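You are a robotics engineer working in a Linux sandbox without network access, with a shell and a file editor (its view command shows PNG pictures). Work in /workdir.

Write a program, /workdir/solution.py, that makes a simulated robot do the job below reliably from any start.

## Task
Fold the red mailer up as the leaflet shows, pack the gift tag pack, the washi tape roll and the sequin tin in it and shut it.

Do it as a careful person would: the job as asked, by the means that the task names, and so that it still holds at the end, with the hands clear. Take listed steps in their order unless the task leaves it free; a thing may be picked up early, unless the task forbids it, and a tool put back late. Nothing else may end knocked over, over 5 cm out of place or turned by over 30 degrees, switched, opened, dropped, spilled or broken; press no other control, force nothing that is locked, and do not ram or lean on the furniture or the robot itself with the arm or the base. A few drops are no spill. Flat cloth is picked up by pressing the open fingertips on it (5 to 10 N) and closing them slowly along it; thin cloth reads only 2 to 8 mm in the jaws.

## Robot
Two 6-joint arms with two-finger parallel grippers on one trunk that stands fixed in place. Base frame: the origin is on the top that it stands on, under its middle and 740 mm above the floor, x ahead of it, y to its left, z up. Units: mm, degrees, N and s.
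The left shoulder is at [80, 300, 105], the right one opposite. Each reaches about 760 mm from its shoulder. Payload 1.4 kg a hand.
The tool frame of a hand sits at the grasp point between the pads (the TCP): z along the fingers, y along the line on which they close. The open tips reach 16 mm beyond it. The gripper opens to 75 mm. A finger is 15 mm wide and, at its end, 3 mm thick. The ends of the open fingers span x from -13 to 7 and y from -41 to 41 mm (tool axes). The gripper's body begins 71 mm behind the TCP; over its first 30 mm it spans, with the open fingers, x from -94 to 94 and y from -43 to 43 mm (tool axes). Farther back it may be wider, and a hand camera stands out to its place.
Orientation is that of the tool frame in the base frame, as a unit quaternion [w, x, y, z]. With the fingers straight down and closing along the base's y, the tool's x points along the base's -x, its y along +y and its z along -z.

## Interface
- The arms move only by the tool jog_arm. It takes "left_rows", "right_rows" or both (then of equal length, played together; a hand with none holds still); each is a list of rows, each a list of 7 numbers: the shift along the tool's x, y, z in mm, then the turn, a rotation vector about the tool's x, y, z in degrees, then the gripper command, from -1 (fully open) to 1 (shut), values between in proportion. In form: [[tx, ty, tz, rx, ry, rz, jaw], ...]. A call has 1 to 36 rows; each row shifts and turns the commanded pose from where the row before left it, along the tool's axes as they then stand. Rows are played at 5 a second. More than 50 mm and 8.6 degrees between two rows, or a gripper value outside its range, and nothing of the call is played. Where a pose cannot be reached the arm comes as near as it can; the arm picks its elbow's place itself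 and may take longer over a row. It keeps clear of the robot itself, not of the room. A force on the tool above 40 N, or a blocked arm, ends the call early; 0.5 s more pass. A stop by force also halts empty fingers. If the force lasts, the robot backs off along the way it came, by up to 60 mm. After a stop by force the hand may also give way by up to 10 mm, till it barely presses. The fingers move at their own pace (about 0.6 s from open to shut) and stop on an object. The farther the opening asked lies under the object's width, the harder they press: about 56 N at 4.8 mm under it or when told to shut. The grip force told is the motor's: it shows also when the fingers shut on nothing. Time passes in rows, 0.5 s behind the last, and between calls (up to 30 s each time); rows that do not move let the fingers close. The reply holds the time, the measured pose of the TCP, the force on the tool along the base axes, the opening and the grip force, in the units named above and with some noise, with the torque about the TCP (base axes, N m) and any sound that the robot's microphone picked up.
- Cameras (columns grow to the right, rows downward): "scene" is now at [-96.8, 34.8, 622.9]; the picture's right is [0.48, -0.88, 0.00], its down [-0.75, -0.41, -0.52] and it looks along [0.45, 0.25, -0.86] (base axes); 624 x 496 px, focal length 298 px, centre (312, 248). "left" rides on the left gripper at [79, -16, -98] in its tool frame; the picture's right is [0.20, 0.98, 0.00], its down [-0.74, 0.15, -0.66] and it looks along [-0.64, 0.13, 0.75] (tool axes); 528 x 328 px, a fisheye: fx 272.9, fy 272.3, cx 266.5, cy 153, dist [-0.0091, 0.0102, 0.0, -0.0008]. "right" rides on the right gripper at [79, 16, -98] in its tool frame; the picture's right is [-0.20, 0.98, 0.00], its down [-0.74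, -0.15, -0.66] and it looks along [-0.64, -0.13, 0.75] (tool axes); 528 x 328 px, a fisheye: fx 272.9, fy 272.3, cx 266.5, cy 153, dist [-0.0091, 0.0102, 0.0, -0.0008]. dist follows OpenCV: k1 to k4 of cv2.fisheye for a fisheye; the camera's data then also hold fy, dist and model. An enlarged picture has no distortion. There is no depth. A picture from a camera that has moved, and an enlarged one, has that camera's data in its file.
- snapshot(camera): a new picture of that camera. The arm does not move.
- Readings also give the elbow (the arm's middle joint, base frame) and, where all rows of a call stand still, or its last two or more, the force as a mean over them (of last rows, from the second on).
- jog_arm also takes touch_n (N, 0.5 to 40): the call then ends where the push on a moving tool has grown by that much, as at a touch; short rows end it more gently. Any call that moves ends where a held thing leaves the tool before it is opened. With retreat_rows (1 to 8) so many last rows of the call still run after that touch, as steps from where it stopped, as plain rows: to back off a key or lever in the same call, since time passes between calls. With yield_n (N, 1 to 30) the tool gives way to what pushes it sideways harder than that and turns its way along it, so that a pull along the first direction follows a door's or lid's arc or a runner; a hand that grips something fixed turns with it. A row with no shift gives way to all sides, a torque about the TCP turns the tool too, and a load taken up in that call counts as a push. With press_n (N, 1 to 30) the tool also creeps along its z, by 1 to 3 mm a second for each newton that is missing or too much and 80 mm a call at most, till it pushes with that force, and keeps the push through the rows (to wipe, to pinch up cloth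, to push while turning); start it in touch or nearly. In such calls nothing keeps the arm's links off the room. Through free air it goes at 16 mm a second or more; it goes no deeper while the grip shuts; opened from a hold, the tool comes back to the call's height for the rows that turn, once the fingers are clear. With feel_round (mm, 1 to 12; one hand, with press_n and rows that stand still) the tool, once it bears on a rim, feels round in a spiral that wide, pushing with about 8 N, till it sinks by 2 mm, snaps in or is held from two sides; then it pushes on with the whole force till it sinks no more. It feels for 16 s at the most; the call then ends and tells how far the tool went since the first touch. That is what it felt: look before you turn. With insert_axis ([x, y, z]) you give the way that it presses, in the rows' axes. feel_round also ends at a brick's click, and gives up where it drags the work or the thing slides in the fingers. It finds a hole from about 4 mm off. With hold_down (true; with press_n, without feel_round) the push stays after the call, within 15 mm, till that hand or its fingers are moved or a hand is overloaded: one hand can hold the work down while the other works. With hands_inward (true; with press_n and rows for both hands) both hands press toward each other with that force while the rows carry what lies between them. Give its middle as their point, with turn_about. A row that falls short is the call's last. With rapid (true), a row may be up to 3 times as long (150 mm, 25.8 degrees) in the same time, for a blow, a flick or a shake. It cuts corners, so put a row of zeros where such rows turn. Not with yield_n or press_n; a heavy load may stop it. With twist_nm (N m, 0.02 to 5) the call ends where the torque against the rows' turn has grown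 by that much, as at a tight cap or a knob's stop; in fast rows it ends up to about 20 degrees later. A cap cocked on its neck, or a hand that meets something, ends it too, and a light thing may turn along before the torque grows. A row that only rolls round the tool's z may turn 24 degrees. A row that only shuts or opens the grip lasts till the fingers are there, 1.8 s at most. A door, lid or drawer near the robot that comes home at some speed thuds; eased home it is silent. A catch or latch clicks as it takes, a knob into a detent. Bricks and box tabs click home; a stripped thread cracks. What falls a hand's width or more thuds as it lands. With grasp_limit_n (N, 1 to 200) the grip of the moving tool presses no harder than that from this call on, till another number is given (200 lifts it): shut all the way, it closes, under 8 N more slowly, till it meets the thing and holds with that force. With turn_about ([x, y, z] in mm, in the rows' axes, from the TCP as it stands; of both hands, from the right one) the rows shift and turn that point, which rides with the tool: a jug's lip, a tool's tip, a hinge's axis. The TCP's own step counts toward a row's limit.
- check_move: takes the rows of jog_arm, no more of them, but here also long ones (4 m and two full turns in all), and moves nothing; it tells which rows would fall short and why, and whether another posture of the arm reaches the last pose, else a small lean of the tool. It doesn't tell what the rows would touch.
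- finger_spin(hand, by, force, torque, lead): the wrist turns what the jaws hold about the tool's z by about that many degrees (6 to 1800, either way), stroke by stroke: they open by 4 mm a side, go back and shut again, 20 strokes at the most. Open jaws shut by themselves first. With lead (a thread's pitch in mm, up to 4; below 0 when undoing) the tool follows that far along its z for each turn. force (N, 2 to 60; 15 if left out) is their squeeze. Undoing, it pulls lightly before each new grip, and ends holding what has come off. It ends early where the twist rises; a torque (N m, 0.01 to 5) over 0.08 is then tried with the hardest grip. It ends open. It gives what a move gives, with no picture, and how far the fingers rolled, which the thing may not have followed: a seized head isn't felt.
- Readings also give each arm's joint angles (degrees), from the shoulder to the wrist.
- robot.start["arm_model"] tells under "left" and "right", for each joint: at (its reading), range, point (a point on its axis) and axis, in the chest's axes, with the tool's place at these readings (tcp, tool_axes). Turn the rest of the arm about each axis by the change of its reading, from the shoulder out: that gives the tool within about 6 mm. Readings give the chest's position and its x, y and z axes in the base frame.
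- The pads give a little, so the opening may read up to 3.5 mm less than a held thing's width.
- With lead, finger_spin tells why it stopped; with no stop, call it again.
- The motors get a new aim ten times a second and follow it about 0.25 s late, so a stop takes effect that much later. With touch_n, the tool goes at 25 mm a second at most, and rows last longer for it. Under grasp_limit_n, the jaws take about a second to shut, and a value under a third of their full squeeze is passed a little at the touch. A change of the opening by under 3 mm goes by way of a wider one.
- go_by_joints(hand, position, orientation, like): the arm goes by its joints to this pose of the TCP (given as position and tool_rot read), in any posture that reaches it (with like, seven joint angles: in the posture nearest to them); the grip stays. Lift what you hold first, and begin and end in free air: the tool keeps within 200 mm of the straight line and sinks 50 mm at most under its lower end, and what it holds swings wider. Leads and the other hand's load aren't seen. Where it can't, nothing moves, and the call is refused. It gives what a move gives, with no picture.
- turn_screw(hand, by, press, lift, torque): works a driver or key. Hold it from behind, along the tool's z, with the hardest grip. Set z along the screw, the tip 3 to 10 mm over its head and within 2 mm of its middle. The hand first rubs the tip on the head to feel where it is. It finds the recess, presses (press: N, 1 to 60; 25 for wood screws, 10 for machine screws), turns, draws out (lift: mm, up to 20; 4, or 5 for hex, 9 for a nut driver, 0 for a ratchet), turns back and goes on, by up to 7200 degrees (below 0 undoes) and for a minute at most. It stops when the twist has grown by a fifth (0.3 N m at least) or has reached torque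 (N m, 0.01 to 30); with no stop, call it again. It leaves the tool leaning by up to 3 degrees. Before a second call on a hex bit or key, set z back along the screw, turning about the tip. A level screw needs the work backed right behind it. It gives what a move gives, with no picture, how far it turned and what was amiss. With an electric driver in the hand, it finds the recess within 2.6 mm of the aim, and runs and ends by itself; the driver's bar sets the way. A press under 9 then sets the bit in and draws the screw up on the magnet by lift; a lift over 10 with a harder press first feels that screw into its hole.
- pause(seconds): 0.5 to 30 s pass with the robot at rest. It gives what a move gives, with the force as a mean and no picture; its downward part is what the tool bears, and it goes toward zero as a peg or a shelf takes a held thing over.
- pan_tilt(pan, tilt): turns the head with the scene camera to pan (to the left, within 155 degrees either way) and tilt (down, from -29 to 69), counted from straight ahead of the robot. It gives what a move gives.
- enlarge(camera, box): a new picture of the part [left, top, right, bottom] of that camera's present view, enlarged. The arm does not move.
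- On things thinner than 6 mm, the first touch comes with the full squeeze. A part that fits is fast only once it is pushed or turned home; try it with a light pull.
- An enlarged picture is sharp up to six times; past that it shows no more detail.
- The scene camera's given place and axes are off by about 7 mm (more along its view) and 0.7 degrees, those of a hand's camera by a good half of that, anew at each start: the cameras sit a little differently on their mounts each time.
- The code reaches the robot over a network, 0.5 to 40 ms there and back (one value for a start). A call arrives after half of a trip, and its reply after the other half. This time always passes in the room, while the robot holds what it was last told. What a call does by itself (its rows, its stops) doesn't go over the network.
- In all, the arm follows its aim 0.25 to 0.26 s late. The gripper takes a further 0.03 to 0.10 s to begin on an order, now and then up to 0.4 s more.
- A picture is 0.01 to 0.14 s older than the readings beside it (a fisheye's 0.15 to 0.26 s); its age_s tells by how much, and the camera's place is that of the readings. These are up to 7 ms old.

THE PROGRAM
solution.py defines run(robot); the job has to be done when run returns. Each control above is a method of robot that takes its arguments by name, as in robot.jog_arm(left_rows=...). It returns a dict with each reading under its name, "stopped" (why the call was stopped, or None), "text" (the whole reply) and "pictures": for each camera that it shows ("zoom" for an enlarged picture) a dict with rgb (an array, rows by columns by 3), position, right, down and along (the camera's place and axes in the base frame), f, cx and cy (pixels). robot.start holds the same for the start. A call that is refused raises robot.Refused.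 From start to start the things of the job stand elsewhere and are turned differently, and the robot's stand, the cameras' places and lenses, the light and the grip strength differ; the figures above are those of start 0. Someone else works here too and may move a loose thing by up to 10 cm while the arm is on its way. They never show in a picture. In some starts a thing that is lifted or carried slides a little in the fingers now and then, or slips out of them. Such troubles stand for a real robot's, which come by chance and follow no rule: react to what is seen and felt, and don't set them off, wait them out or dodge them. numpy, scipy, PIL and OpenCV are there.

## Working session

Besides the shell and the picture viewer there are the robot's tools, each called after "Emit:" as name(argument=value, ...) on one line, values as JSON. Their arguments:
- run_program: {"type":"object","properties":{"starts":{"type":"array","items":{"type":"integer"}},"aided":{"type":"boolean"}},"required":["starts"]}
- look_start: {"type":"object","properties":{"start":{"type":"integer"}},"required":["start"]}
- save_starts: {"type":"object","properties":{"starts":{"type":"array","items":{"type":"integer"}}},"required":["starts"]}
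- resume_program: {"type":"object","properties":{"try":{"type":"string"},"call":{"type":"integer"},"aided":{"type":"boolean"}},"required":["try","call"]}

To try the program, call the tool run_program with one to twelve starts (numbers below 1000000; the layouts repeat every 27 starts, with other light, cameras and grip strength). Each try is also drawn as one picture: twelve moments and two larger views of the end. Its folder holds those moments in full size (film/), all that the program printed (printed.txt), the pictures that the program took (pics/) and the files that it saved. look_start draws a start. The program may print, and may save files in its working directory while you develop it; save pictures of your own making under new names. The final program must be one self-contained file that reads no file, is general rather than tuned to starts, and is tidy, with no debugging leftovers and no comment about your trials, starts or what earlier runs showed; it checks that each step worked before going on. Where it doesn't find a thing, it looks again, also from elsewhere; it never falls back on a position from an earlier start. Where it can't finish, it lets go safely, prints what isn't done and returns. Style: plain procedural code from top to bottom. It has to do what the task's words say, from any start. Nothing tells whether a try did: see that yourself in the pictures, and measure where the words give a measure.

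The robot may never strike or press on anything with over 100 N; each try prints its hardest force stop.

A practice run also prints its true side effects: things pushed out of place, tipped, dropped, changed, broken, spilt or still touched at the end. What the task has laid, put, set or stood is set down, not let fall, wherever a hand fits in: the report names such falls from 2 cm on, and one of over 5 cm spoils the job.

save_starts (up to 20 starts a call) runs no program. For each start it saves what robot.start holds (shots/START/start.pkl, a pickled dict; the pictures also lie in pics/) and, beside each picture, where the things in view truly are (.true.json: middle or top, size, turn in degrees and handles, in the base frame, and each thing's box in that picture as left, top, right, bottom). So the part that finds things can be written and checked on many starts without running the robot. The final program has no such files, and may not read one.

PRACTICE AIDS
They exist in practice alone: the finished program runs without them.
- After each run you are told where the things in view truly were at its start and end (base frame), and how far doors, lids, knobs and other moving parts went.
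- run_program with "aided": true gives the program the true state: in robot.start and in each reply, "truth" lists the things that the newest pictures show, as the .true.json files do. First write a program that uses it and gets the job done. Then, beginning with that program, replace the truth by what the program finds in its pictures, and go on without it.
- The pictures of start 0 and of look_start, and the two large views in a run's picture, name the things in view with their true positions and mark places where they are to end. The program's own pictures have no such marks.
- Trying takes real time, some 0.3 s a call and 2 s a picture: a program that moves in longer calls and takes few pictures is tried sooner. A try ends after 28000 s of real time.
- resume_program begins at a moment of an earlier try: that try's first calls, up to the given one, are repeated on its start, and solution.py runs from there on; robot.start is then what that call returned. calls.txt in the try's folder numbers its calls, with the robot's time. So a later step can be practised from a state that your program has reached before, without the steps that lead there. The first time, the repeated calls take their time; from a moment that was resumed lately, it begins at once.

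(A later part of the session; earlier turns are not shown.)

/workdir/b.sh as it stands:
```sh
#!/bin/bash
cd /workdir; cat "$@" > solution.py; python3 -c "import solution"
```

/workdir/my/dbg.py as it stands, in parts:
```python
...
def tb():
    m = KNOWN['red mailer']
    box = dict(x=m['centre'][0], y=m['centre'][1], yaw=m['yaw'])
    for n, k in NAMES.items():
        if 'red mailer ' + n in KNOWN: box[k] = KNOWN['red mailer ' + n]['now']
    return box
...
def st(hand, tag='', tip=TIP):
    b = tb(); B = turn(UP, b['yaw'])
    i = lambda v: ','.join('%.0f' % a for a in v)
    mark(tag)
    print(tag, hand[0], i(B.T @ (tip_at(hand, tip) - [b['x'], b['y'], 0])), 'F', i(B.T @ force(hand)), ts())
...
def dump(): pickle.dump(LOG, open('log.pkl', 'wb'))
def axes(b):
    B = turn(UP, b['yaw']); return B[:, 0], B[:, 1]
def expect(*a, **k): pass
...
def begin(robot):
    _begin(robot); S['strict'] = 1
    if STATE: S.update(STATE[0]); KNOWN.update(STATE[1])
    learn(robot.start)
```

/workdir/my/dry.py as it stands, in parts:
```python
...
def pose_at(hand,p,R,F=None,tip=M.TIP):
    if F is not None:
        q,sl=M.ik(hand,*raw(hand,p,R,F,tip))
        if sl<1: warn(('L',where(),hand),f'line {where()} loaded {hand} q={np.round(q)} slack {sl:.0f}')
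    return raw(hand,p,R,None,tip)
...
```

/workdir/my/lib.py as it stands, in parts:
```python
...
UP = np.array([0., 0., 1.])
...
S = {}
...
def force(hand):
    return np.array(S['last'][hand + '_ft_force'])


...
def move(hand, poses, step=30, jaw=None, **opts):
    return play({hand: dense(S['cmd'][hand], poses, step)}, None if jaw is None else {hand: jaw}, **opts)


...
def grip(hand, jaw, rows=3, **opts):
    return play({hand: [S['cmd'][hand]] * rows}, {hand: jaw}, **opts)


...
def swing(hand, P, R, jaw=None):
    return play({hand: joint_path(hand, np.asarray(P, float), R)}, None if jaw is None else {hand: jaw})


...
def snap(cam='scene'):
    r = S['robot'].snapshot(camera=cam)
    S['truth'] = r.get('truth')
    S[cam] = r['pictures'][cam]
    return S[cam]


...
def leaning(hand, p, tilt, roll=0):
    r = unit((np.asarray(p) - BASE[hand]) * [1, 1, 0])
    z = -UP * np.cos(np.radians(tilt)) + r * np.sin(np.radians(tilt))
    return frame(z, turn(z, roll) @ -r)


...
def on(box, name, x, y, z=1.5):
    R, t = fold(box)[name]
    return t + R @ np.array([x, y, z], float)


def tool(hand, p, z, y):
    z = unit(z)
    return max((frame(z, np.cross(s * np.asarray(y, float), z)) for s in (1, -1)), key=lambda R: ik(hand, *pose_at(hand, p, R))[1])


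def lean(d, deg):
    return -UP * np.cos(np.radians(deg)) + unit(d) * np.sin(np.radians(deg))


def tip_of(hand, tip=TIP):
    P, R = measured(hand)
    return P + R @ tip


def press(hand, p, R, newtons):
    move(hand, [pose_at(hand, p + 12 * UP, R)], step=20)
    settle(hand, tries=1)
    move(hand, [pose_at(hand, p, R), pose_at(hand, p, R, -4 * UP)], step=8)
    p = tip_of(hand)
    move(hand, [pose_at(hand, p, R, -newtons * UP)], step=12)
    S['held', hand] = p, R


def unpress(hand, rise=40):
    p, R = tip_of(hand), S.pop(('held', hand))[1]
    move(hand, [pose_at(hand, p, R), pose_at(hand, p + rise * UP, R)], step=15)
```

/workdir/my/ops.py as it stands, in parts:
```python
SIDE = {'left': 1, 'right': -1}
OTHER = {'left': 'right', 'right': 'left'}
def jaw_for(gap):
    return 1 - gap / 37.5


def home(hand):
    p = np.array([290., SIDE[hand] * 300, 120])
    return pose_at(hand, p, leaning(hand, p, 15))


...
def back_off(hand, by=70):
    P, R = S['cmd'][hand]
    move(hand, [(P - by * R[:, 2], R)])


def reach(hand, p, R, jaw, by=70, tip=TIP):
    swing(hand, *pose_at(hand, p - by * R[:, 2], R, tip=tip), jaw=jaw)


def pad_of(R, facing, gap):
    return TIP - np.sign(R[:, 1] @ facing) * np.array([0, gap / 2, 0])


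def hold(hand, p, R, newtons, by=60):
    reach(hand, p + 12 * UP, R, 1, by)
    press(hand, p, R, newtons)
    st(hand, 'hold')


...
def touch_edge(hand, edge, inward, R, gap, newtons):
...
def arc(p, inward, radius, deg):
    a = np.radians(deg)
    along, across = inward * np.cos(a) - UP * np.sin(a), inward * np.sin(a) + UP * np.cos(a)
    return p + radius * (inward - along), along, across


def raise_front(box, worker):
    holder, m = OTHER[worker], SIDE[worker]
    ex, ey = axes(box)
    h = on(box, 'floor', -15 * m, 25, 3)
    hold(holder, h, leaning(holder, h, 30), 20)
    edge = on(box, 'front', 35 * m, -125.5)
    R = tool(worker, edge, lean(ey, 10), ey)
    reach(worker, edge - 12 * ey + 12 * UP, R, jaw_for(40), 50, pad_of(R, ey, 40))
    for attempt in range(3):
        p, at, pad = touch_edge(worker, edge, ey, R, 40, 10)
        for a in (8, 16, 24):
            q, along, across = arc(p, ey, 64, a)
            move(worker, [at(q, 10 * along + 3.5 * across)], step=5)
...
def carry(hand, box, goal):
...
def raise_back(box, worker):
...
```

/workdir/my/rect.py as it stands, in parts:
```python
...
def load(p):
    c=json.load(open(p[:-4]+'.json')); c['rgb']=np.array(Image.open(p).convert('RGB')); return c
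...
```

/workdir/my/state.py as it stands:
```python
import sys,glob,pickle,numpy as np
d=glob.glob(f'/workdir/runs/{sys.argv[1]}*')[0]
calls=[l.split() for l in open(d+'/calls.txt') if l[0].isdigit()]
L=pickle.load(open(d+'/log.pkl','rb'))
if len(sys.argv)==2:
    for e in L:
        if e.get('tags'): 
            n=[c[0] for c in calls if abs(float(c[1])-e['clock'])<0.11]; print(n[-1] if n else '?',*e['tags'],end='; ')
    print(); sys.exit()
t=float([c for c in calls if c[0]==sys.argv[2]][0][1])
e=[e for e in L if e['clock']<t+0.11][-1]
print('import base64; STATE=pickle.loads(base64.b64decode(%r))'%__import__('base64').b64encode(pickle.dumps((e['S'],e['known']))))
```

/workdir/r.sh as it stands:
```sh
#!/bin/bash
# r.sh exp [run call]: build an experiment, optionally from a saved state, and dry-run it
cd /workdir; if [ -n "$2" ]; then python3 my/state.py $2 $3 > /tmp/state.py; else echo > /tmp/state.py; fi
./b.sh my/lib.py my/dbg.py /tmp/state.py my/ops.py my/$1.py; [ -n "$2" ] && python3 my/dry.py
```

Emit:
run_program(starts=[0], aided=true)

```text
start 0: the program ran to its end; ended at 46 s after 32 calls; force stops 1, the hardest at 40 N; side effects: parcel is still touched; picture: runs/026_start0/film.png
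truly, at the start (base frame, mm): red mailer middle [210.0, 154.0, 2.0], turned 111.0 degrees; gift tag pack middle [198.0, 640.0, 14.0], turned 37.0 degrees; red mailer inside top [206.0, 153.0, 3.0], turned 111.0 degrees; washi tape roll middle [248.0, 565.0, 14.0], turned 34.0 degrees; sequin tin middle [299.0, 491.0, 14.0], turned 34.0 degrees; red mailer right front ear middle [252.0, 302.0, 2.0], turned to -0.0 degrees (shut 90.0, open 0.0); red mailer front wall middle [297.0, 188.0, 2.0], turned to 0.0 degrees (shut 90.0, open 0.0); red mailer left front ear middle [340.0, 73.0, 2.0], turned to -0.0 degrees (shut 90.0, open 0.0); red mailer right outer wall middle [163.0, 276.0, 2.0], turned to 0.0 degrees (shut 90.0, open 0.0); red mailer right wall top middle [150.0, 310.0, 2.0], turned to 0.0 degrees (shut 90.0, open 0.0); red mailer right inner wall middle [137.0, 343.0, 2.0], turned to 0.0 degrees (shut 90.0, open 0.0); red mailer left inner wall middle [282.0, -35.0, 2.0], turned to 0.0 degrees (shut 90.0, open 0.0); red mailer left outer wall middle [257.0, 32.0, 2.0], turned to 0.0 degrees (shut 90.0, open 0.0); small kit board middle [248.0, 565.0, 3.0], turned 34.0 degrees; red mailer left wall top middle [269.0, -2.0, 2.0], turned to 0.0 degrees (shut 90.0, open 0.0); red mailer right back ear middle [79.0, 235.0, 2.0], turned to 0.0 degrees (shut 90.0, open 0.0)
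truly, at the end (base frame, mm): red mailer middle [235.0, 37.0, 2.0], turned 104.0 degrees; gift tag pack middle [198.0, 640.0, 14.0], turned 37.0 degrees; red mailer inside top [231.0, 36.0, 3.0], turned 104.0 degrees; washi tape roll middle [248.0, 565.0, 14.0], turned 34.0 degrees; sequin tin middle [299.0, 491.0, 14.0], turned 34.0 degrees; red mailer front wall middle [326.0, 60.0, 2.0], turned to 1.2 degrees (shut 90.0, open 0.0); red mailer back wall middle [144.0, 14.0, 2.0], turned to 0.0 degrees (shut 90.0, open 0.0); red mailer right front ear middle [295.0, 179.0, 2.0], turned to 0.1 degrees (shut 90.0, open 0.0); red mailer left outer wall middle [267.0, -90.0, 2.0], turned to 0.5 degrees (shut 90.0, open 0.0); red mailer left back ear middle [175.0, -104.0, 2.0], turned to 0.1 degrees (shut 90.0, open 0.0); red mailer right outer wall middle [203.0, 164.0, 2.0], turned to 0.1 degrees (shut 90.0, open 0.0); red mailer left wall top middle [276.0, -124.0, 2.0], turned to 0.0 degrees (shut 90.0, open 0.0); red mailer left front ear middle [355.0, -59.0, 2.0], turned to 0.0 degrees (shut 90.0, open 0.0); red mailer right back ear middle [115.0, 134.0, 2.0], turned to 0.2 degrees (shut 90.0, open 0.0); red mailer lid middle [54.0, -8.0, 2.0], turned to -0.0 degrees (shut 90.0, open 0.0); red mailer right wall top middle [194.0, 199.0, 2.0], turned to -0.0 degrees (shut 90.0, open 0.0)
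truly, parts that move: red mailer right front ear turns from 90 (shut) to 0 (open) degrees: -0 at the start, -0 to 0.1 on the way, 0.1 at the end; red mailer front wall turns from 90 (shut) to 0 (open) degrees: 0 at the start, 0 to 1.2 on the way, 1.2 at the end; red mailer left front ear turns from 90 (shut) to 0 (open) degrees: -0 at the start, -0 to -0 on the way, 0 at the end; red mailer right outer wall turns from 90 (shut) to 0 (open) degrees: 0 at the start, 0 to 0.1 on the way, 0.1 at the end; red mailer right wall top turns from 90 (shut) to 0 (open) degrees: 0 at the start, 0 to 0 on the way, -0 at the end; red mailer right inner wall turns from 90 (shut) to 0 (open) degrees: 0 at the start, 0 to 0 on the way, 0 at the end; red mailer left inner wall turns from 90 (shut) to 0 (open) degrees: 0 at the start, 0 to 0 on the way, 0 at the end; red mailer left outer wall turns from 90 (shut) to 0 (open) degrees: 0 at the start, 0 to 0.5 on the way, 0.5 at the end
touch l -34,10,6 F -0,-1,9 (210,154,111) 
slid l -142,41,9 F 3,-0,1 (226,84,106) 
touch l -36,5,6 F 0,0,8 (226,84,106) 
slid l -85,11,8 F 3,1,1 (240,37,102) 
F l 246,-110,115 F -2,-2,1 (240,37,102) 
hold r -19,29,-0 F 1,0,21 (240,37,102) 
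push l 35,-121,3 F -1,-9,6 (240,37,102) 
STOP stopped in row 4 (right hand): the force on the tool passed its limit at 40 N (the readings are from after the stop); the commanded pose is now the measured one []
 l 29,-117,6 F -1,-1,1 (235,37,104) F1
 r -11,20,8 F 0,1,2 (235,37,104) F1
```

```bash
cd /workdir; tail -12 runs/026_start0/calls.txt | cut -c1-200; python3 - <<'E'
import pickle,numpy as np
L=pickle.load(open('runs/026_start0/log.pkl','rb'))
for e in L[-9:]:
    r=e['r']; print(e['clock'],r['right_position'],r['right_ft_force'],r['right_joint angles'],r['left_position'],r['left_ft_force'],e.get('tags'))
E
cat my/e11.py my/e10.py; tail -40 runs/025*/printed.txt
```

```text
21 29.6 s jog_arm
22 30.8 s jog_arm
23 31.7 s jog_arm
24 33.2 s jog_arm
25 35.3 s jog_arm
26 39.4 s jog_arm
27 40.3 s jog_arm
28 41.2 s jog_arm
29 42.4 s jog_arm
30 44.9 s jog_arm
31 46.1 s jog_arm
32 46.1 s snapshot
31.7 [214.6, 9.7, 26.9] [0.2, 0.2, 1.4] [63.4, 3.7, 0.0, 126.3, 19.9, 89.8, -0.1] [291.4, 300.4, 128.8] [1.5, -0.2, 1.1] None
33.2 [214.6, 10.3, 19.1] [0.5, -1.1, 9.5] [63.5, 4.6, 0.0, 127.4, 17.6, 89.9, -0.1] [291.4, 300.4, 128.8] [2.3, -0.5, -0.1] None
35.3 [212.0, 4.6, 12.5] [-0.5, 1.1, 20.8] [63.5, 4.8, 0.0, 128.6, 17.4, 90.0, -0.3] [291.3, 300.5, 128.7] [1.7, -0.8, 1.2] ['hold']
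39.4 [212.5, 4.4, 12.8] [-0.6, 0.8, 20.4] [63.5, 4.7, 0.0, 128.6, 17.3, 90.1, -0.3] [359.7, 102.0, 75.9] [-1.5, 1.3, -0.5] None
40.3 [212.5, 4.4, 12.7] [0.1, 1.0, 20.8] [63.5, 4.7, 0.0, 128.6, 17.3, 90.1, -0.3] [354.3, 98.1, 27.4] [1.0, -0.2, 1.0] None
41.2 [212.5, 4.4, 12.7] [-0.8, 0.0, 21.2] [63.5, 4.7, 0.0, 128.6, 17.3, 90.1, -0.3] [349.2, 98.4, 27.3] [-1.1, 1.6, 0.5] None
42.4 [212.5, 4.4, 12.6] [0.5, 0.9, 21.0] [63.5, 4.7, 0.0, 128.6, 17.3, 90.1, -0.3] [350.3, 96.8, 20.3] [2.2, -0.5, 5.4] None
44.9 [212.5, 4.4, 12.6] [0.4, 0.7, 21.9] [63.5, 4.7, 0.0, 128.6, 17.3, 90.1, -0.3] [334.4, 93.7, 21.1] [9.2, 1.0, 5.9] ['push']
46.1 [214.9, 13.4, 19.9] [-1.0, -0.2, 1.5] [63.6, 4.2, 0.0, 128.2, 15.9, 89.7, -0.2] [343.1, 94.7, 20.5] [1.6, -0.6, 1.0] None
def run(robot):
    begin(robot); snap()
    raise_back(tb(),'left')
    swing('left',*home('left'))
    unpress('right',90); snap(); mark('raised')
    carry('right',tb(),(285,-30,85)); expect(1,'carried',x=285,y=-30,yaw=85)
    swing('right',*home('right'))
    snap(); st('right','B'); dump()
def run(robot):
    begin(robot); snap()
    move('right',[(S['cmd']['right'][0]+[10,-30,50],S['cmd']['right'][1])]); swing('right',*home('right'))
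    shift('left',[0,0,60],step=10); shift('left',[0,0,60]); sync('left'); swing('left',*home('left')); settle('left'); settle('right')
    S['strict']=1; snap(); print(ts())
    carry('right',tb(),(265,-115,0)); expect(x=265,y=-115,yaw=0)
    snap(); b=tb(); ex,ey=axes(b)
    h=on(b,'floor',10,5,3); R=tool('right',h,lean(ey,12),ey)
    reach('right',h+12*UP,R,1,80); press('right',h,R,10); st('right','hold')
    edge_lift('left',on(b,'tuck',20,304),-ey,6,110,36)
    expect(1,'lift')
    st('right','hold'); snap(); dump()
hold r 24,0,3 F 1,-0,14 (268,-120,-3) F92 fe+-15 fe--35
down l 45,313,1 F 0,0,4 (268,-120,-3) F92 fe+-15 fe--35
push l 44,305,1 F -2,4,3 (268,-120,-3) F92 fe+-15 fe--35
rise l 44,301,44 F 0,4,-1 (268,-120,-3) F92 B6 L6 T1 fe+-15 fe--35
rise l 44,285,93 F -0,5,-1 (268,-120,-3) F92 B12 L13 T5 fe+-15 fe--35
rise l 45,256,139 F -2,4,-1 (268,-120,-3) F92 B15 L27 T5 fe+-15 fe--35
set l 48,281,133 F 1,-1,1 (268,-120,-3) F92 L6 fe+-15 fe--35
under l 44,281,20 F 1,2,0 (268,-120,-3) F92 L5 fe+-15 fe--35
up l 50,189,174 F 2,1,0 (268,-120,-3) F92 L5 fe+-15 fe--35
over l 45,43,148 F -1,0,-1 (268,-120,-3) F92 L5 fe+-15 fe--35
30s l 46,42,149 F -2,1,-1 (267,-120,-3) F92 L5 fe+-15 fe--35
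free l 44,276,150 F -2,-2,-0 (267,-120,-3) F92 L5 fe+-15 fe--35
gripped r -22,-59,33 F -1,-1,2 (269,-122,-5) F93 L5 fe+-15 fe--35
carried r -18,-56,95 F -2,1,-1 (288,-30,82) F92 L5 fe+-15 fe--35
B r -266,-43,122 F 1,-2,1 (288,-30,82) F92 L5 fe+-15 fe--35
```

View /workdir/runs/026_start0/film.png

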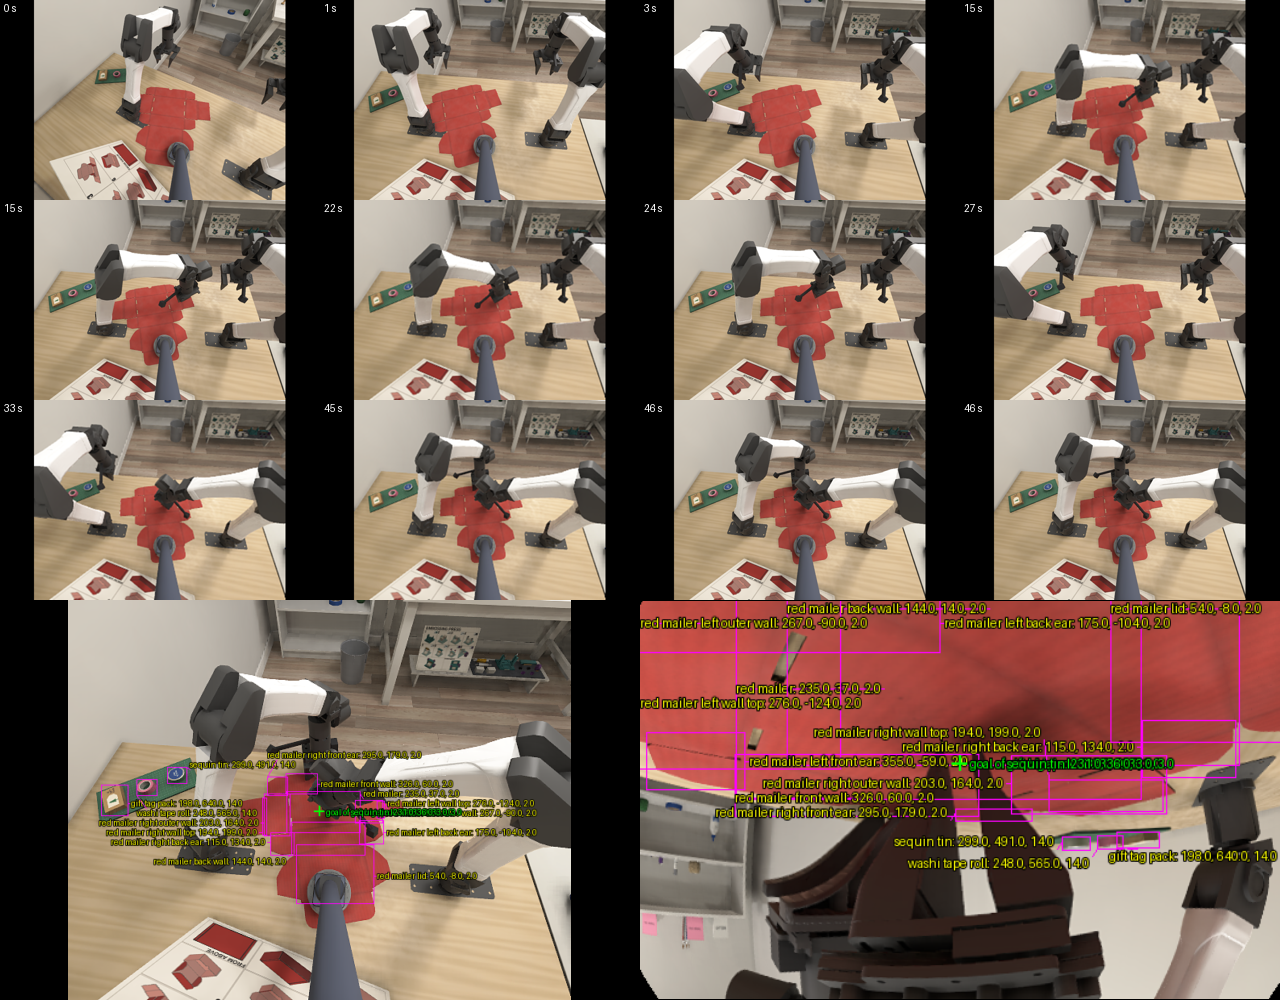

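```bash
cd /workdir; cat > my/e13.py <<'E'
def run(robot):
    begin(robot); S['strict']=0; b=tb(); ex,ey=axes(b); w='left'
    R=tool(w,on(b,'front',35,-125.5),lean(ey,10),ey); pad=pad_of(R,ey,40); p=tip_of(w,pad)
    for a in (1,2,3,4,5,6,8,10,12,16):
        q,along,across=arc(p,ey,64,a)
        r=move(w,[pose_at(w,q,R,10*along+min(3.5,a*0.7)*across,pad)],step=50)
        st(w,str(a),pad); print('   ',force('right'),tip_of('right'),r['right_wrist_torque'],r['right_joint angles'])
        if r['stopped']: break
E
./r.sh e13 026 30 >/dev/null 2>&1; echo ok
```

```text
ok
```

Emit:
resume_program(try="026_start0", call=30, aided=true)

```text
start 0: the program ran to its end; ended at 51 s after 8 calls; force stops 1, the hardest at 40 N; side effects: parcel is still touched; picture: runs/027_start0/film.png
truly, at the start (base frame, mm): red mailer middle [210.0, 154.0, 2.0], turned 111.0 degrees; gift tag pack middle [198.0, 640.0, 14.0], turned 37.0 degrees; red mailer inside top [206.0, 153.0, 3.0], turned 111.0 degrees; washi tape roll middle [248.0, 565.0, 14.0], turned 34.0 degrees; sequin tin middle [299.0, 491.0, 14.0], turned 34.0 degrees; red mailer right front ear middle [252.0, 302.0, 2.0], turned to -0.0 degrees (shut 90.0, open 0.0); red mailer front wall middle [297.0, 188.0, 2.0], turned to 0.0 degrees (shut 90.0, open 0.0); red mailer left front ear middle [340.0, 73.0, 2.0], turned to -0.0 degrees (shut 90.0, open 0.0); red mailer right outer wall middle [163.0, 276.0, 2.0], turned to 0.0 degrees (shut 90.0, open 0.0); red mailer right wall top middle [150.0, 310.0, 2.0], turned to 0.0 degrees (shut 90.0, open 0.0); red mailer right inner wall middle [137.0, 343.0, 2.0], turned to 0.0 degrees (shut 90.0, open 0.0); red mailer left inner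 wall middle [282.0, -35.0, 2.0], turned to 0.0 degrees (shut 90.0, open 0.0); red mailer left outer wall middle [257.0, 32.0, 2.0], turned to 0.0 degrees (shut 90.0, open 0.0); small kit board middle [248.0, 565.0, 3.0], turned 34.0 degrees; red mailer left wall top middle [269.0, -2.0, 2.0], turned to 0.0 degrees (shut 90.0, open 0.0); red mailer right back ear middle [79.0, 235.0, 2.0], turned to 0.0 degrees (shut 90.0, open 0.0)
truly, at the end (base frame, mm): red mailer middle [230.0, 37.0, 2.0], turned 106.0 degrees; gift tag pack middle [198.0, 640.0, 14.0], turned 37.0 degrees; red mailer inside top [226.0, 36.0, 3.0], turned 106.0 degrees; washi tape roll middle [248.0, 565.0, 14.0], turned 34.0 degrees; sequin tin middle [299.0, 491.0, 14.0], turned 34.0 degrees; red mailer front wall middle [320.0, 63.0, 2.0], turned to 1.3 degrees (shut 90.0, open 0.0); red mailer back wall middle [140.0, 11.0, 2.0], turned to 0.0 degrees (shut 90.0, open 0.0); red mailer right front ear middle [285.0, 181.0, 2.0], turned to 0.1 degrees (shut 90.0, open 0.0); red mailer left outer wall middle [267.0, -88.0, 2.0], turned to 0.6 degrees (shut 90.0, open 0.0); red mailer left back ear middle [175.0, -106.0, 2.0], turned to 0.1 degrees (shut 90.0, open 0.0); red mailer left wall top middle [277.0, -123.0, 2.0], turned to -0.0 degrees (shut 90.0, open 0.0); red mailer right outer wall middle [194.0, 163.0, 2.0], turned to 0.1 degrees (shut 90.0, open 0.0); red mailer left front ear middle [353.0, -54.0, 2.0], turned to 0.0 degrees (shut 90.0, open 0.0); red mailer right back ear middle [107.0, 129.0, 2.0], turned to 0.2 degrees (shut 90.0, open 0.0); red mailer lid middle [51.0, -15.0, 2.0], turned to -0.0 degrees (shut 90.0, open 0.0); red mailer right wall top middle [184.0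, 198.0, 2.0], turned to -0.0 degrees (shut 90.0, open 0.0)
truly, parts that move: red mailer right front ear turns from 90 (shut) to 0 (open) degrees: -0 at the start, -0 to 0.1 on the way, 0.1 at the end; red mailer front wall turns from 90 (shut) to 0 (open) degrees: 0 at the start, 0 to 1.3 on the way, 1.3 at the end; red mailer left front ear turns from 90 (shut) to 0 (open) degrees: -0 at the start, -0 to -0 on the way, 0 at the end; red mailer right outer wall turns from 90 (shut) to 0 (open) degrees: 0 at the start, 0 to 0.1 on the way, 0.1 at the end; red mailer right wall top turns from 90 (shut) to 0 (open) degrees: 0 at the start, 0 to 0 on the way, -0 at the end; red mailer right inner wall turns from 90 (shut) to 0 (open) degrees: 0 at the start, 0 to 0 on the way, 0 at the end; red mailer left inner wall turns from 90 (shut) to 0 (open) degrees: 0 at the start, 0 to 0 on the way, 0 at the end; red mailer left outer wall turns from 90 (shut) to 0 (open) degrees: 0 at the start, 0 to 0.6 on the way, 0.6 at the end
1 l 35,-121,3 F -2,-11,3 (240,37,102) 
    [ 0.   1.9 21.2] [216.   11.8   0. ] [0.08, -0.08, -0.01] [63.5, 4.7, 0.0, 128.6, 17.3, 90.1, -0.3]
2 l 34,-122,3 F -1,-9,1 (238,37,103) 
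    [-1.7  0.9 21.1] [215.1  11.   -0.3] [0.06, -0.13, 0.0] [63.5, 4.7, 0.0, 128.7, 17.5, 90.0, -0.3]
3 l 34,-121,3 F -0,-9,-0 (238,37,103) 
    [-1.4  0.4 22.4] [214.8  10.9  -0.4] [0.07, -0.12, 0.0] [63.5, 4.7, 0.0, 128.7, 17.5, 89.9, -0.3]
4 l 35,-121,4 F 0,-9,-0 (237,37,103) 
    [-1.2  0.  22.1] [214.7  11.1  -0.6] [0.09, -0.1, 0.03] [63.6, 4.7, 0.0, 128.7, 17.6, 89.9, -0.3]
5 l 34,-121,4 F -3,-11,-0 (237,37,104) 
    [-2.2  0.7 22.6] [214.3  11.   -0.7] [0.07, -0.14, 0.02] [63.6, 4.7, 0.0, 128.7, 17.7, 89.8, -0.3]
6 l 34,-122,4 F -1,-11,-0 (236,37,104) 
    [-1.7  1.9 23. ] [213.8  10.7  -0.6] [0.08, -0.11, 0.02] [63.6, 4.7, 0.0, 128.7, 17.7, 89.8, -0.3]
8 l 34,-121,4 F -2,-11,-2 (236,37,104) 
    [-1.1  0.2 21.6] [213.5  10.6  -0.6] [0.03, -0.11, 0.01] [63.6, 4.7, 0.0, 128.7, 17.8, 89.7, -0.3]
STOP stopped in row 1 (right hand): the force on the tool passed its limit at 40 N (the readings are from after the stop); the commanded pose is now the measured one []
10 l 27,-135,4 F 2,-1,0 (230,37,106) F1
    [-1.8  0.1  4.8] [214.6  19.5   7.6] [0.02, -0.03, 0.03] [63.8, 3.6, 0.0, 128.8, 16.1, 89.2, -0.1]
```

```bash
cd /workdir; python3 - <<'E'
import re
s=open('my/lib.py').read()
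s=s.replace('''def press(hand, p, R, newtons):''','''def press(hand, p, R, newtons, aside=0):''').replace("move(hand, [pose_at(hand, p, R, -newtons * UP)], step=12)","move(hand, [pose_at(hand, p, R, -newtons * UP), pose_at(hand, p, R, aside - newtons * UP)], step=12)")
open('my/lib.py','w').write(s)
s=open('my/ops.py').read()
s=s.replace("def hold(hand, p, R, newtons, by=60):","def hold(hand, p, R, newtons, by=60, aside=0):").replace("press(hand, p, R, newtons)\n","press(hand, p, R, newtons, aside)\n")
s=s.replace("hold(holder, h, leaning(holder, h, 30), 20)","hold(holder, h, leaning(holder, h, 30), 19, aside=-7 * ey)")
open('my/ops.py','w').write(s)
E
python3 my/state.py 026; cat > my/e13.py <<'E'
def run(robot):
    begin(robot); snap(); b=tb()
    W='right' if b['yaw']<=90 else 'left'
    raise_front(b,W)
    carry(W,tb(),(270,115*SIDE[W],90+90*SIDE[W]))
    grip(W,jaw_for(75)); back_off(W,60); snap(); st(W,'opt3'); expect(0,'',front=40)
    raise_back(tb(),OTHER[W])
    swing(OTHER[W],*home(OTHER[W])); unpress(W,15); back_off(W,80); snap(); st(W,'end')
    dump()
E
```

```text
8 touch; 9 slid; 15 touch; 16 slid; 20 F; 25 hold; 30 push; 
```

```bash
cd /workdir; ./r.sh e13 026 20
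```

```text
!! line 514 self l.body-r.body 3
gripped | l q=[-42  27  92  67  -8  36] sl=21 | fing+1/front 1, fing-1/front -1 | r q=[ 63   5 128  17   0   0] sl=47 |  | self l.body-r.body 5
!! line 514 self l.wrist-r.body 7
carried | l q=[-22  -5 131  51  -9 -22] sl=37 | fing+1/front 1, fing-1/front -1 | r q=[  0 -15 114  65   0   0] sl=23 |  | self r.cam-upper 74
 | l q=[-19 -10 120  66  -9 -19] sl=22 |  | r q=[  0 -15 114  65   0   0] sl=23 |  | self r.cam-upper 74
hold | l q=[-10   2 143  25 -44 -15] sl=32 | rack/front 5, body/front 2 | r q=[  0 -15 114  65   0   0] sl=23 |  | self r.cam-upper 74
under | l q=[-10   2 143  25 -44 -15] sl=32 | rack/front 5, body/front 2 | r q=[ -3  21 124  40  60  -6] sl=28 | fing-1/tuck 5 | self l.cam-upper 77
up | l q=[-10   2 143  25 -44 -15] sl=32 | rack/front 5, body/front 2 | r q=[ 19  -1 129 -18  70  71] sl=18 | fing+1/tuck 12, fing-1/tuck 0 | self l.cam-upper 77
set | l q=[-10   2 143  25 -44 -15] sl=32 | rack/front 5, body/front 2 | r q=[-14  24 112  71  62 -30] sl=17 |  | self l.cam-upper 77
upright | l q=[-10   2 143  25 -44 -15] sl=32 | rack/front 5, body/front 2 | r q=[ 36  20 116   3  41  52] sl=47 | fing+1/back -1, fing+1/lid -0, fing-1/back -1, fing-1/lid 4 | self l.body-r.fing 62
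over | l q=[-10   2 143  25 -44 -15] sl=32 | rack/front 5, body/front 2, body/lid 5, wrist/tuck -0 | r q=[ 42  26 105  15  32  52] sl=56 | fing+1/back -1, fing+1/lid 5, fing-1/back -1, fing-1/lid 10 | self l.body-r.fing 37
free | l q=[-10   2 143  25 -44 -15] sl=32 | rack/front 5, body/front 2 | r q=[ 12   6 119  37  53  21] sl=35 |  | self l.cam-upper 77
calls 44 rows 272
```

Emit:
resume_program(try="026_start0", call=20, aided=true)

```text
start 0: the program ran to its end; ended at 77 s after 34 calls; force stops 0; side effects: parcel is still touched; picture: runs/028_start0/film.png
truly, at the start (base frame, mm): red mailer middle [210.0, 154.0, 2.0], turned 111.0 degrees; gift tag pack middle [198.0, 640.0, 14.0], turned 37.0 degrees; red mailer inside top [206.0, 153.0, 3.0], turned 111.0 degrees; washi tape roll middle [248.0, 565.0, 14.0], turned 34.0 degrees; sequin tin middle [299.0, 491.0, 14.0], turned 34.0 degrees; red mailer right front ear middle [252.0, 302.0, 2.0], turned to -0.0 degrees (shut 90.0, open 0.0); red mailer front wall middle [297.0, 188.0, 2.0], turned to 0.0 degrees (shut 90.0, open 0.0); red mailer left front ear middle [340.0, 73.0, 2.0], turned to -0.0 degrees (shut 90.0, open 0.0); red mailer right outer wall middle [163.0, 276.0, 2.0], turned to 0.0 degrees (shut 90.0, open 0.0); red mailer right wall top middle [150.0, 310.0, 2.0], turned to 0.0 degrees (shut 90.0, open 0.0); red mailer right inner wall middle [137.0, 343.0, 2.0], turned to 0.0 degrees (shut 90.0, open 0.0); red mailer left inner wall middle [282.0, -35.0, 2.0], turned to 0.0 degrees (shut 90.0, open 0.0); red mailer left outer wall middle [257.0, 32.0, 2.0], turned to 0.0 degrees (shut 90.0, open 0.0); small kit board middle [248.0, 565.0, 3.0], turned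 34.0 degrees; red mailer left wall top middle [269.0, -2.0, 2.0], turned to 0.0 degrees (shut 90.0, open 0.0); red mailer right back ear middle [79.0, 235.0, 2.0], turned to 0.0 degrees (shut 90.0, open 0.0)
truly, at the end (base frame, mm): red mailer middle [240.0, 37.0, 2.0], turned 102.0 degrees; gift tag pack middle [198.0, 640.0, 14.0], turned 37.0 degrees; red mailer inside top [236.0, 37.0, 3.0], turned 102.0 degrees; washi tape roll middle [248.0, 565.0, 14.0], turned 34.0 degrees; sequin tin middle [299.0, 491.0, 14.0], turned 34.0 degrees; red mailer back wall middle [148.0, 17.0, 2.0], turned to 0.0 degrees (shut 90.0, open 0.0); red mailer front wall middle [332.0, 58.0, 2.0], turned to 0.0 degrees (shut 90.0, open 0.0); red mailer right front ear middle [304.0, 177.0, 2.0], turned to 0.1 degrees (shut 90.0, open 0.0); red mailer left outer wall middle [268.0, -90.0, 2.0], turned to 0.0 degrees (shut 90.0, open 0.0); red mailer right outer wall middle [212.0, 165.0, 2.0], turned to 0.0 degrees (shut 90.0, open 0.0); red mailer left back ear middle [176.0, -102.0, 2.0], turned to 0.0 degrees (shut 90.0, open 0.0); red mailer right wall top middle [204.0, 200.0, 2.0], turned to -0.0 degrees (shut 90.0, open 0.0); red mailer left wall top middle [276.0, -126.0, 2.0], turned to 0.1 degrees (shut 90.0, open 0.0); red mailer left front ear middle [357.0, -62.0, 2.0], turned to 0.0 degrees (shut 90.0, open 0.0); red mailer right back ear middle [123.0, 137.0, 2.0], turned to 0.1 degrees (shut 90.0, open 0.0); red mailer lid middle [58.0, -3.0, 2.0], turned to -0.0 degrees (shut 90.0, open 0.0)
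truly, parts that move: red mailer right front ear turns from 90 (shut) to 0 (open) degrees: -0 at the start, -0 to 0.1 on the way, 0.1 at the end; red mailer front wall turns from 90 (shut) to 0 (open) degrees: 0 at the start, 0 to 10.8 on the way, 0 at the end; red mailer left front ear turns from 90 (shut) to 0 (open) degrees: -0 at the start, -0 to -0 on the way, 0 at the end; red mailer right outer wall turns from 90 (shut) to 0 (open) degrees: 0 at the start, 0 to 0 on the way, 0 at the end; red mailer right wall top turns from 90 (shut) to 0 (open) degrees: 0 at the start, 0 to 0 on the way, -0 at the end; red mailer right inner wall turns from 90 (shut) to 0 (open) degrees: 0 at the start, 0 to 0 on the way, 0 at the end; red mailer left inner wall turns from 90 (shut) to 0 (open) degrees: 0 at the start, 0 to 0 on the way, 0 at the end; red mailer left outer wall turns from 90 (shut) to 0 (open) degrees: 0 at the start, 0 to 0 on the way, 0 at the end
hold r -17,24,4 F -2,7,22 (240,37,102) 
push l 36,-121,2 F -2,-11,6 (240,37,102) 
rise l 36,-121,4 F -2,-12,-1 (240,37,102) 
rise l 36,-121,9 F 0,-13,-2 (240,37,102) F5
rise l 36,-120,13 F 0,-12,-2 (240,37,102) F8
push l 32,-121,3 F -2,-9,6 (240,37,102) 
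rise l 32,-121,4 F -0,-9,-1 (240,37,102) 
rise l 32,-121,8 F -0,-11,-2 (240,37,102) F4
rise l 32,-120,12 F -1,-13,-3 (240,37,102) F8
push l 37,-121,3 F -0,-10,4 (240,37,102) 
rise l 37,-121,8 F -2,-10,-1 (240,37,102) F4
rise l 37,-121,12 F -1,-11,-2 (240,37,102) F7
rise l 37,-120,16 F -1,-11,-2 (240,37,102) F11
rise l 49,-65,45 F -2,-2,0 (240,37,102) 
STOP None [('left hand out of reach, approached as far as the arm can', 'row 3 (row 3: the arm would meet the other arm; short by 6.0 mm and 0.0 degrees)')]
 l 47,-48,51 F -0,-7,3 (240,37,102) 
 r -17,23,4 F -1,7,21 (240,37,102)
```

```bash
cd /workdir; python3 my/state.py 028; cat > my/e13.py <<'E'
def run(robot):
    begin(robot); S['strict']=0; b=tb(); ex,ey=axes(b); w='left'
    edge=on(b,'front',25,-125.5); R=tool(w,edge,lean(ey,10),ey)
    reach(w, edge - 12 * ey + 12 * UP, R, jaw_for(40), 50, pad_of(R, ey, 40))
    for N in (10,14):
        p, at, pad = touch_edge(w, edge, ey, R, 40, N)
        move(w,[at(p+40*UP+3*ey,N*ey+3*UP)],step=14); st(w,'a',pad)
        move(w,[at(p+60*UP+6*ey,N*ey+3*UP)],step=14); st(w,'b',pad)
        move(w, [at(tip_of(w, pad) - 10 * ey+20*UP),at(edge-15*ey+50*UP)], step=15); st(w,'c',pad)
    dump()
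E
./r.sh e13 028 25 >/dev/null
```

```text
26 hold; 31 push; 32 rise; 33 rise; 34 rise; 39 push; 40 rise; 41 rise; 42 rise; 47 push; 48 rise; 49 rise; 50 rise; 52 rise; 
```

Emit:
resume_program(try="028_start0", call=25, aided=true)

```text
start 0: the program ran to its end; ended at 54 s after 15 calls; force stops 0; side effects: parcel is still touched; picture: runs/029_start0/film.png
truly, at the start (base frame, mm): red mailer middle [210.0, 154.0, 2.0], turned 111.0 degrees; gift tag pack middle [198.0, 640.0, 14.0], turned 37.0 degrees; red mailer inside top [206.0, 153.0, 3.0], turned 111.0 degrees; washi tape roll middle [248.0, 565.0, 14.0], turned 34.0 degrees; sequin tin middle [299.0, 491.0, 14.0], turned 34.0 degrees; red mailer right front ear middle [252.0, 302.0, 2.0], turned to -0.0 degrees (shut 90.0, open 0.0); red mailer front wall middle [297.0, 188.0, 2.0], turned to 0.0 degrees (shut 90.0, open 0.0); red mailer left front ear middle [340.0, 73.0, 2.0], turned to -0.0 degrees (shut 90.0, open 0.0); red mailer right outer wall middle [163.0, 276.0, 2.0], turned to 0.0 degrees (shut 90.0, open 0.0); red mailer right wall top middle [150.0, 310.0, 2.0], turned to 0.0 degrees (shut 90.0, open 0.0); red mailer right inner wall middle [137.0, 343.0, 2.0], turned to 0.0 degrees (shut 90.0, open 0.0); red mailer left inner wall middle [282.0, -35.0, 2.0], turned to 0.0 degrees (shut 90.0, open 0.0); red mailer left outer wall middle [257.0, 32.0, 2.0], turned to 0.0 degrees (shut 90.0, open 0.0); small kit board middle [248.0, 565.0, 3.0], turned 34.0 degrees; red mailer left wall top middle [269.0, -2.0, 2.0], turned to 0.0 degrees (shut 90.0, open 0.0); red mailer right back ear middle [79.0, 235.0, 2.0], turned to 0.0 degrees (shut 90.0, open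 0.0)
truly, at the end (base frame, mm): red mailer middle [213.0, 39.0, 2.0], turned 113.0 degrees; gift tag pack middle [198.0, 640.0, 14.0], turned 37.0 degrees; red mailer inside top [209.0, 37.0, 3.0], turned 113.0 degrees; washi tape roll middle [248.0, 565.0, 14.0], turned 34.0 degrees; sequin tin middle [299.0, 491.0, 14.0], turned 34.0 degrees; red mailer front wall middle [300.0, 75.0, 2.0], turned to 0.1 degrees (shut 90.0, open 0.0); red mailer back wall middle [126.0, 2.0, 2.0], turned to -0.0 degrees (shut 90.0, open 0.0); red mailer left outer wall middle [264.0, -82.0, 2.0], turned to 0.1 degrees (shut 90.0, open 0.0); red mailer right front ear middle [251.0, 187.0, 2.0], turned to 0.1 degrees (shut 90.0, open 0.0); red mailer left back ear middle [175.0, -110.0, 2.0], turned to 0.2 degrees (shut 90.0, open 0.0); red mailer left front ear middle [346.0, -39.0, 2.0], turned to 0.0 degrees (shut 90.0, open 0.0); red mailer left wall top middle [278.0, -115.0, 2.0], turned to -0.0 degrees (shut 90.0, open 0.0); red mailer right outer wall middle [162.0, 159.0, 2.0], turned to 0.1 degrees (shut 90.0, open 0.0); red mailer right back ear middle [80.0, 116.0, 2.0], turned to 0.3 degrees (shut 90.0, open 0.0); red mailer right wall top middle [149.0, 192.0, 2.0], turned to -0.1 degrees (shut 90.0, open 0.0); red mailer lid middle [41.0, -33.0, 2.0], turned to 0.1 degrees (shut 90.0, open 0.0)
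truly, parts that move: red mailer right front ear turns from 90 (shut) to 0 (open) degrees: -0 at the start, -0 to 0.1 on the way, 0.1 at the end; red mailer front wall turns from 90 (shut) to 0 (open) degrees: 0 at the start, 0 to 0.4 on the way, 0.1 at the end; red mailer left front ear turns from 90 (shut) to 0 (open) degrees: -0 at the start, -0 to -0 on the way, 0 at the end; red mailer right outer wall turns from 90 (shut) to 0 (open) degrees: 0 at the start, 0 to 0.1 on the way, 0.1 at the end; red mailer right wall top turns from 90 (shut) to 0 (open) degrees: 0 at the start, -0.1 to 0 on the way, -0.1 at the end; red mailer right inner wall turns from 90 (shut) to 0 (open) degrees: 0 at the start, 0 to 0 on the way, 0 at the end; red mailer left inner wall turns from 90 (shut) to 0 (open) degrees: 0 at the start, 0 to 0 on the way, 0 at the end; red mailer left outer wall turns from 90 (shut) to 0 (open) degrees: 0 at the start, 0 to 0.2 on the way, 0.1 at the end
push l 25,-121,3 F -3,-11,6 (239,37,102) 
a l 37,-74,45 F -2,-1,-0 (228,38,107) 
UNREACH left 1 2 (array([-41.5,  30.2,  77.2,  89.3, -14.6,  36.3]), np.float64(-1.329467444709124))
STOP None [('left hand out of reach, approached as far as the arm can', 'row 2 (row 2: joint 4 at its end (1 is at the shoulder); short by 6.0 mm and 0.0 degrees)')]
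b l 36,-71,59 F -2,-1,0 (228,38,107) 
c l 5,-148,59 F 4,3,-2 (228,38,107) 
push l 14,-121,3 F -4,-13,7 (228,38,107) 
a l 33,-78,33 F -2,-4,-5 (213,38,113) 
UNREACH left 1 2 (array([-43.5,  27.8,  81.5,  91.2, -17.7,  34.1]), np.float64(-3.2292464849638804))
STOP None [('left hand out of reach, approached as far as the arm can', 'row 1 (row 1: joint 4 at its end (1 is at the shoulder); short by 4.0 mm and 0.0 degrees)')]
b l 34,-80,34 F -1,-5,-8 (213,38,113) 
STOP None [('left hand out of reach, approached as far as the arm can', 'row 2 (row 2: the arm would meet the other arm; short by 4.0 mm and 3.0 degrees)')]
c l 27,-87,60 F 1,-4,-3 (213,39,113)
```

```bash
cd /workdir; ./r.sh e13 028 26 >/dev/null
```

```text
(no output)
```

Emit:
resume_program(try="028_start0", call=26, aided=true)

```text
start 0: the program ran to its end; ended at 56 s after 15 calls; force stops 0; side effects: parcel is still touched; picture: runs/030_start0/film.png
truly, at the start (base frame, mm): red mailer middle [210.0, 154.0, 2.0], turned 111.0 degrees; gift tag pack middle [198.0, 640.0, 14.0], turned 37.0 degrees; red mailer inside top [206.0, 153.0, 3.0], turned 111.0 degrees; washi tape roll middle [248.0, 565.0, 14.0], turned 34.0 degrees; sequin tin middle [299.0, 491.0, 14.0], turned 34.0 degrees; red mailer right front ear middle [252.0, 302.0, 2.0], turned to -0.0 degrees (shut 90.0, open 0.0); red mailer front wall middle [297.0, 188.0, 2.0], turned to 0.0 degrees (shut 90.0, open 0.0); red mailer left front ear middle [340.0, 73.0, 2.0], turned to -0.0 degrees (shut 90.0, open 0.0); red mailer right outer wall middle [163.0, 276.0, 2.0], turned to 0.0 degrees (shut 90.0, open 0.0); red mailer right wall top middle [150.0, 310.0, 2.0], turned to 0.0 degrees (shut 90.0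, open 0.0); red mailer right inner wall middle [137.0, 343.0, 2.0], turned to 0.0 degrees (shut 90.0, open 0.0); red mailer left inner wall middle [282.0, -35.0, 2.0], turned to 0.0 degrees (shut 90.0, open 0.0); red mailer left outer wall middle [257.0, 32.0, 2.0], turned to 0.0 degrees (shut 90.0, open 0.0); small kit board middle [248.0, 565.0, 3.0], turned 34.0 degrees; red mailer left wall top middle [269.0, -2.0, 2.0], turned to 0.0 degrees (shut 90.0, open 0.0); red mailer right back ear middle [79.0, 235.0, 2.0], turned to 0.0 degrees (shut 90.0, open 0.0)
truly, at the end (base frame, mm): red mailer middle [239.0, 37.0, 2.0], turned 103.0 degrees; gift tag pack middle [198.0, 640.0, 14.0], turned 37.0 degrees; red mailer inside top [235.0, 37.0, 3.0], turned 103.0 degrees; washi tape roll middle [248.0, 565.0, 14.0], turned 34.0 degrees; sequin tin middle [299.0, 491.0, 14.0], turned 34.0 degrees; red mailer back wall middle [147.0, 17.0, 2.0], turned to 0.1 degrees (shut 90.0, open 0.0); red mailer front wall middle [330.0, 58.0, 2.0], turned to 0.0 degrees (shut 90.0, open 0.0); red mailer right front ear middle [302.0, 177.0, 2.0], turned to 0.1 degrees (shut 90.0, open 0.0); red mailer right outer wall middle [210.0, 165.0, 2.0], turned to 0.2 degrees (shut 90.0, open 0.0); red mailer left outer wall middle [268.0, -90.0, 2.0], turned to 0.4 degrees (shut 90.0, open 0.0); red mailer left back ear middle [175.0, -102.0, 2.0], turned to 0.0 degrees (shut 90.0, open 0.0); red mailer right wall top middle [202.0, 200.0, 2.0], turned to -0.1 degrees (shut 90.0, open 0.0); red mailer left wall top middle [276.0, -125.0, 2.0], turned to 0.1 degrees (shut 90.0, open 0.0); red mailer left front ear middle [356.0, -62.0, 2.0], turned to 0.0 degrees (shut 90.0, open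 0.0); red mailer right back ear middle [121.0, 136.0, 2.0], turned to 0.1 degrees (shut 90.0, open 0.0); red mailer lid middle [57.0, -4.0, 2.0], turned to -0.1 degrees (shut 90.0, open 0.0)
truly, parts that move: red mailer right front ear turns from 90 (shut) to 0 (open) degrees: -0 at the start, -0 to 0.1 on the way, 0.1 at the end; red mailer front wall turns from 90 (shut) to 0 (open) degrees: 0 at the start, 0 to 0.1 on the way, 0 at the end; red mailer left front ear turns from 90 (shut) to 0 (open) degrees: -0 at the start, -0 to -0 on the way, 0 at the end; red mailer right outer wall turns from 90 (shut) to 0 (open) degrees: 0 at the start, 0 to 0.2 on the way, 0.2 at the end; red mailer right wall top turns from 90 (shut) to 0 (open) degrees: 0 at the start, -0.1 to 0 on the way, -0.1 at the end; red mailer right inner wall turns from 90 (shut) to 0 (open) degrees: 0 at the start, 0 to 0 on the way, 0 at the end; red mailer left inner wall turns from 90 (shut) to 0 (open) degrees: 0 at the start, 0 to 0 on the way, 0 at the end; red mailer left outer wall turns from 90 (shut) to 0 (open) degrees: 0 at the start, 0 to 0.4 on the way, 0.4 at the end
push l 25,-121,3 F -2,-11,6 (240,37,102) 
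a l 46,-62,42 F -2,-2,-2 (240,37,102) 
UNREACH left 1 2 (array([-41.4,  30.3,  77. ,  89.4, -14.5,  36.4]), np.float64(-1.3809608071746737))
STOP None [('left hand out of reach, approached as far as the arm can', 'row 2 (row 2: joint 4 at its end (1 is at the shoulder); short by 6.0 mm and 0.0 degrees)')]
b l 46,-58,57 F -1,-1,-1 (240,37,102) 
STOP None [('left hand out of reach, approached as far as the arm can', 'row 2 (row 2: the arm would meet the other arm; short by 3.0 mm and 3.0 degrees)')]
c l 44,-63,71 F 1,-1,-0 (240,37,102) 
push l 25,-120,3 F -2,-15,5 (240,37,102) 
UNREACH left 3 4 (array([-42. ,  31.3,  81.1,  89.1, -17.3,  35.6]), np.float64(-1.0636303432195575))
a l 48,-56,41 F -0,-3,-3 (239,37,103) 
UNREACH left 1 2 (array([-42.4,  30.3,  77.7,  93. , -17.4,  35.2]), np.float64(-5.002968457201362))
STOP None [('left hand out of reach, approached as far as the arm can', 'row 1 (row 1: joint 4 at its end (1 is at the shoulder); short by 11.0 mm and 0.0 degrees)')]
b l 48,-55,41 F -1,-2,-3 (239,37,103) 
STOP None [('left hand out of reach, approached as far as the arm can', 'row 1 (row 1: the arm would meet the other arm; short by 6.0 mm and 5.0 degrees)')]
c l 49,-54,45 F 0,-2,-2 (239,37,103)
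```

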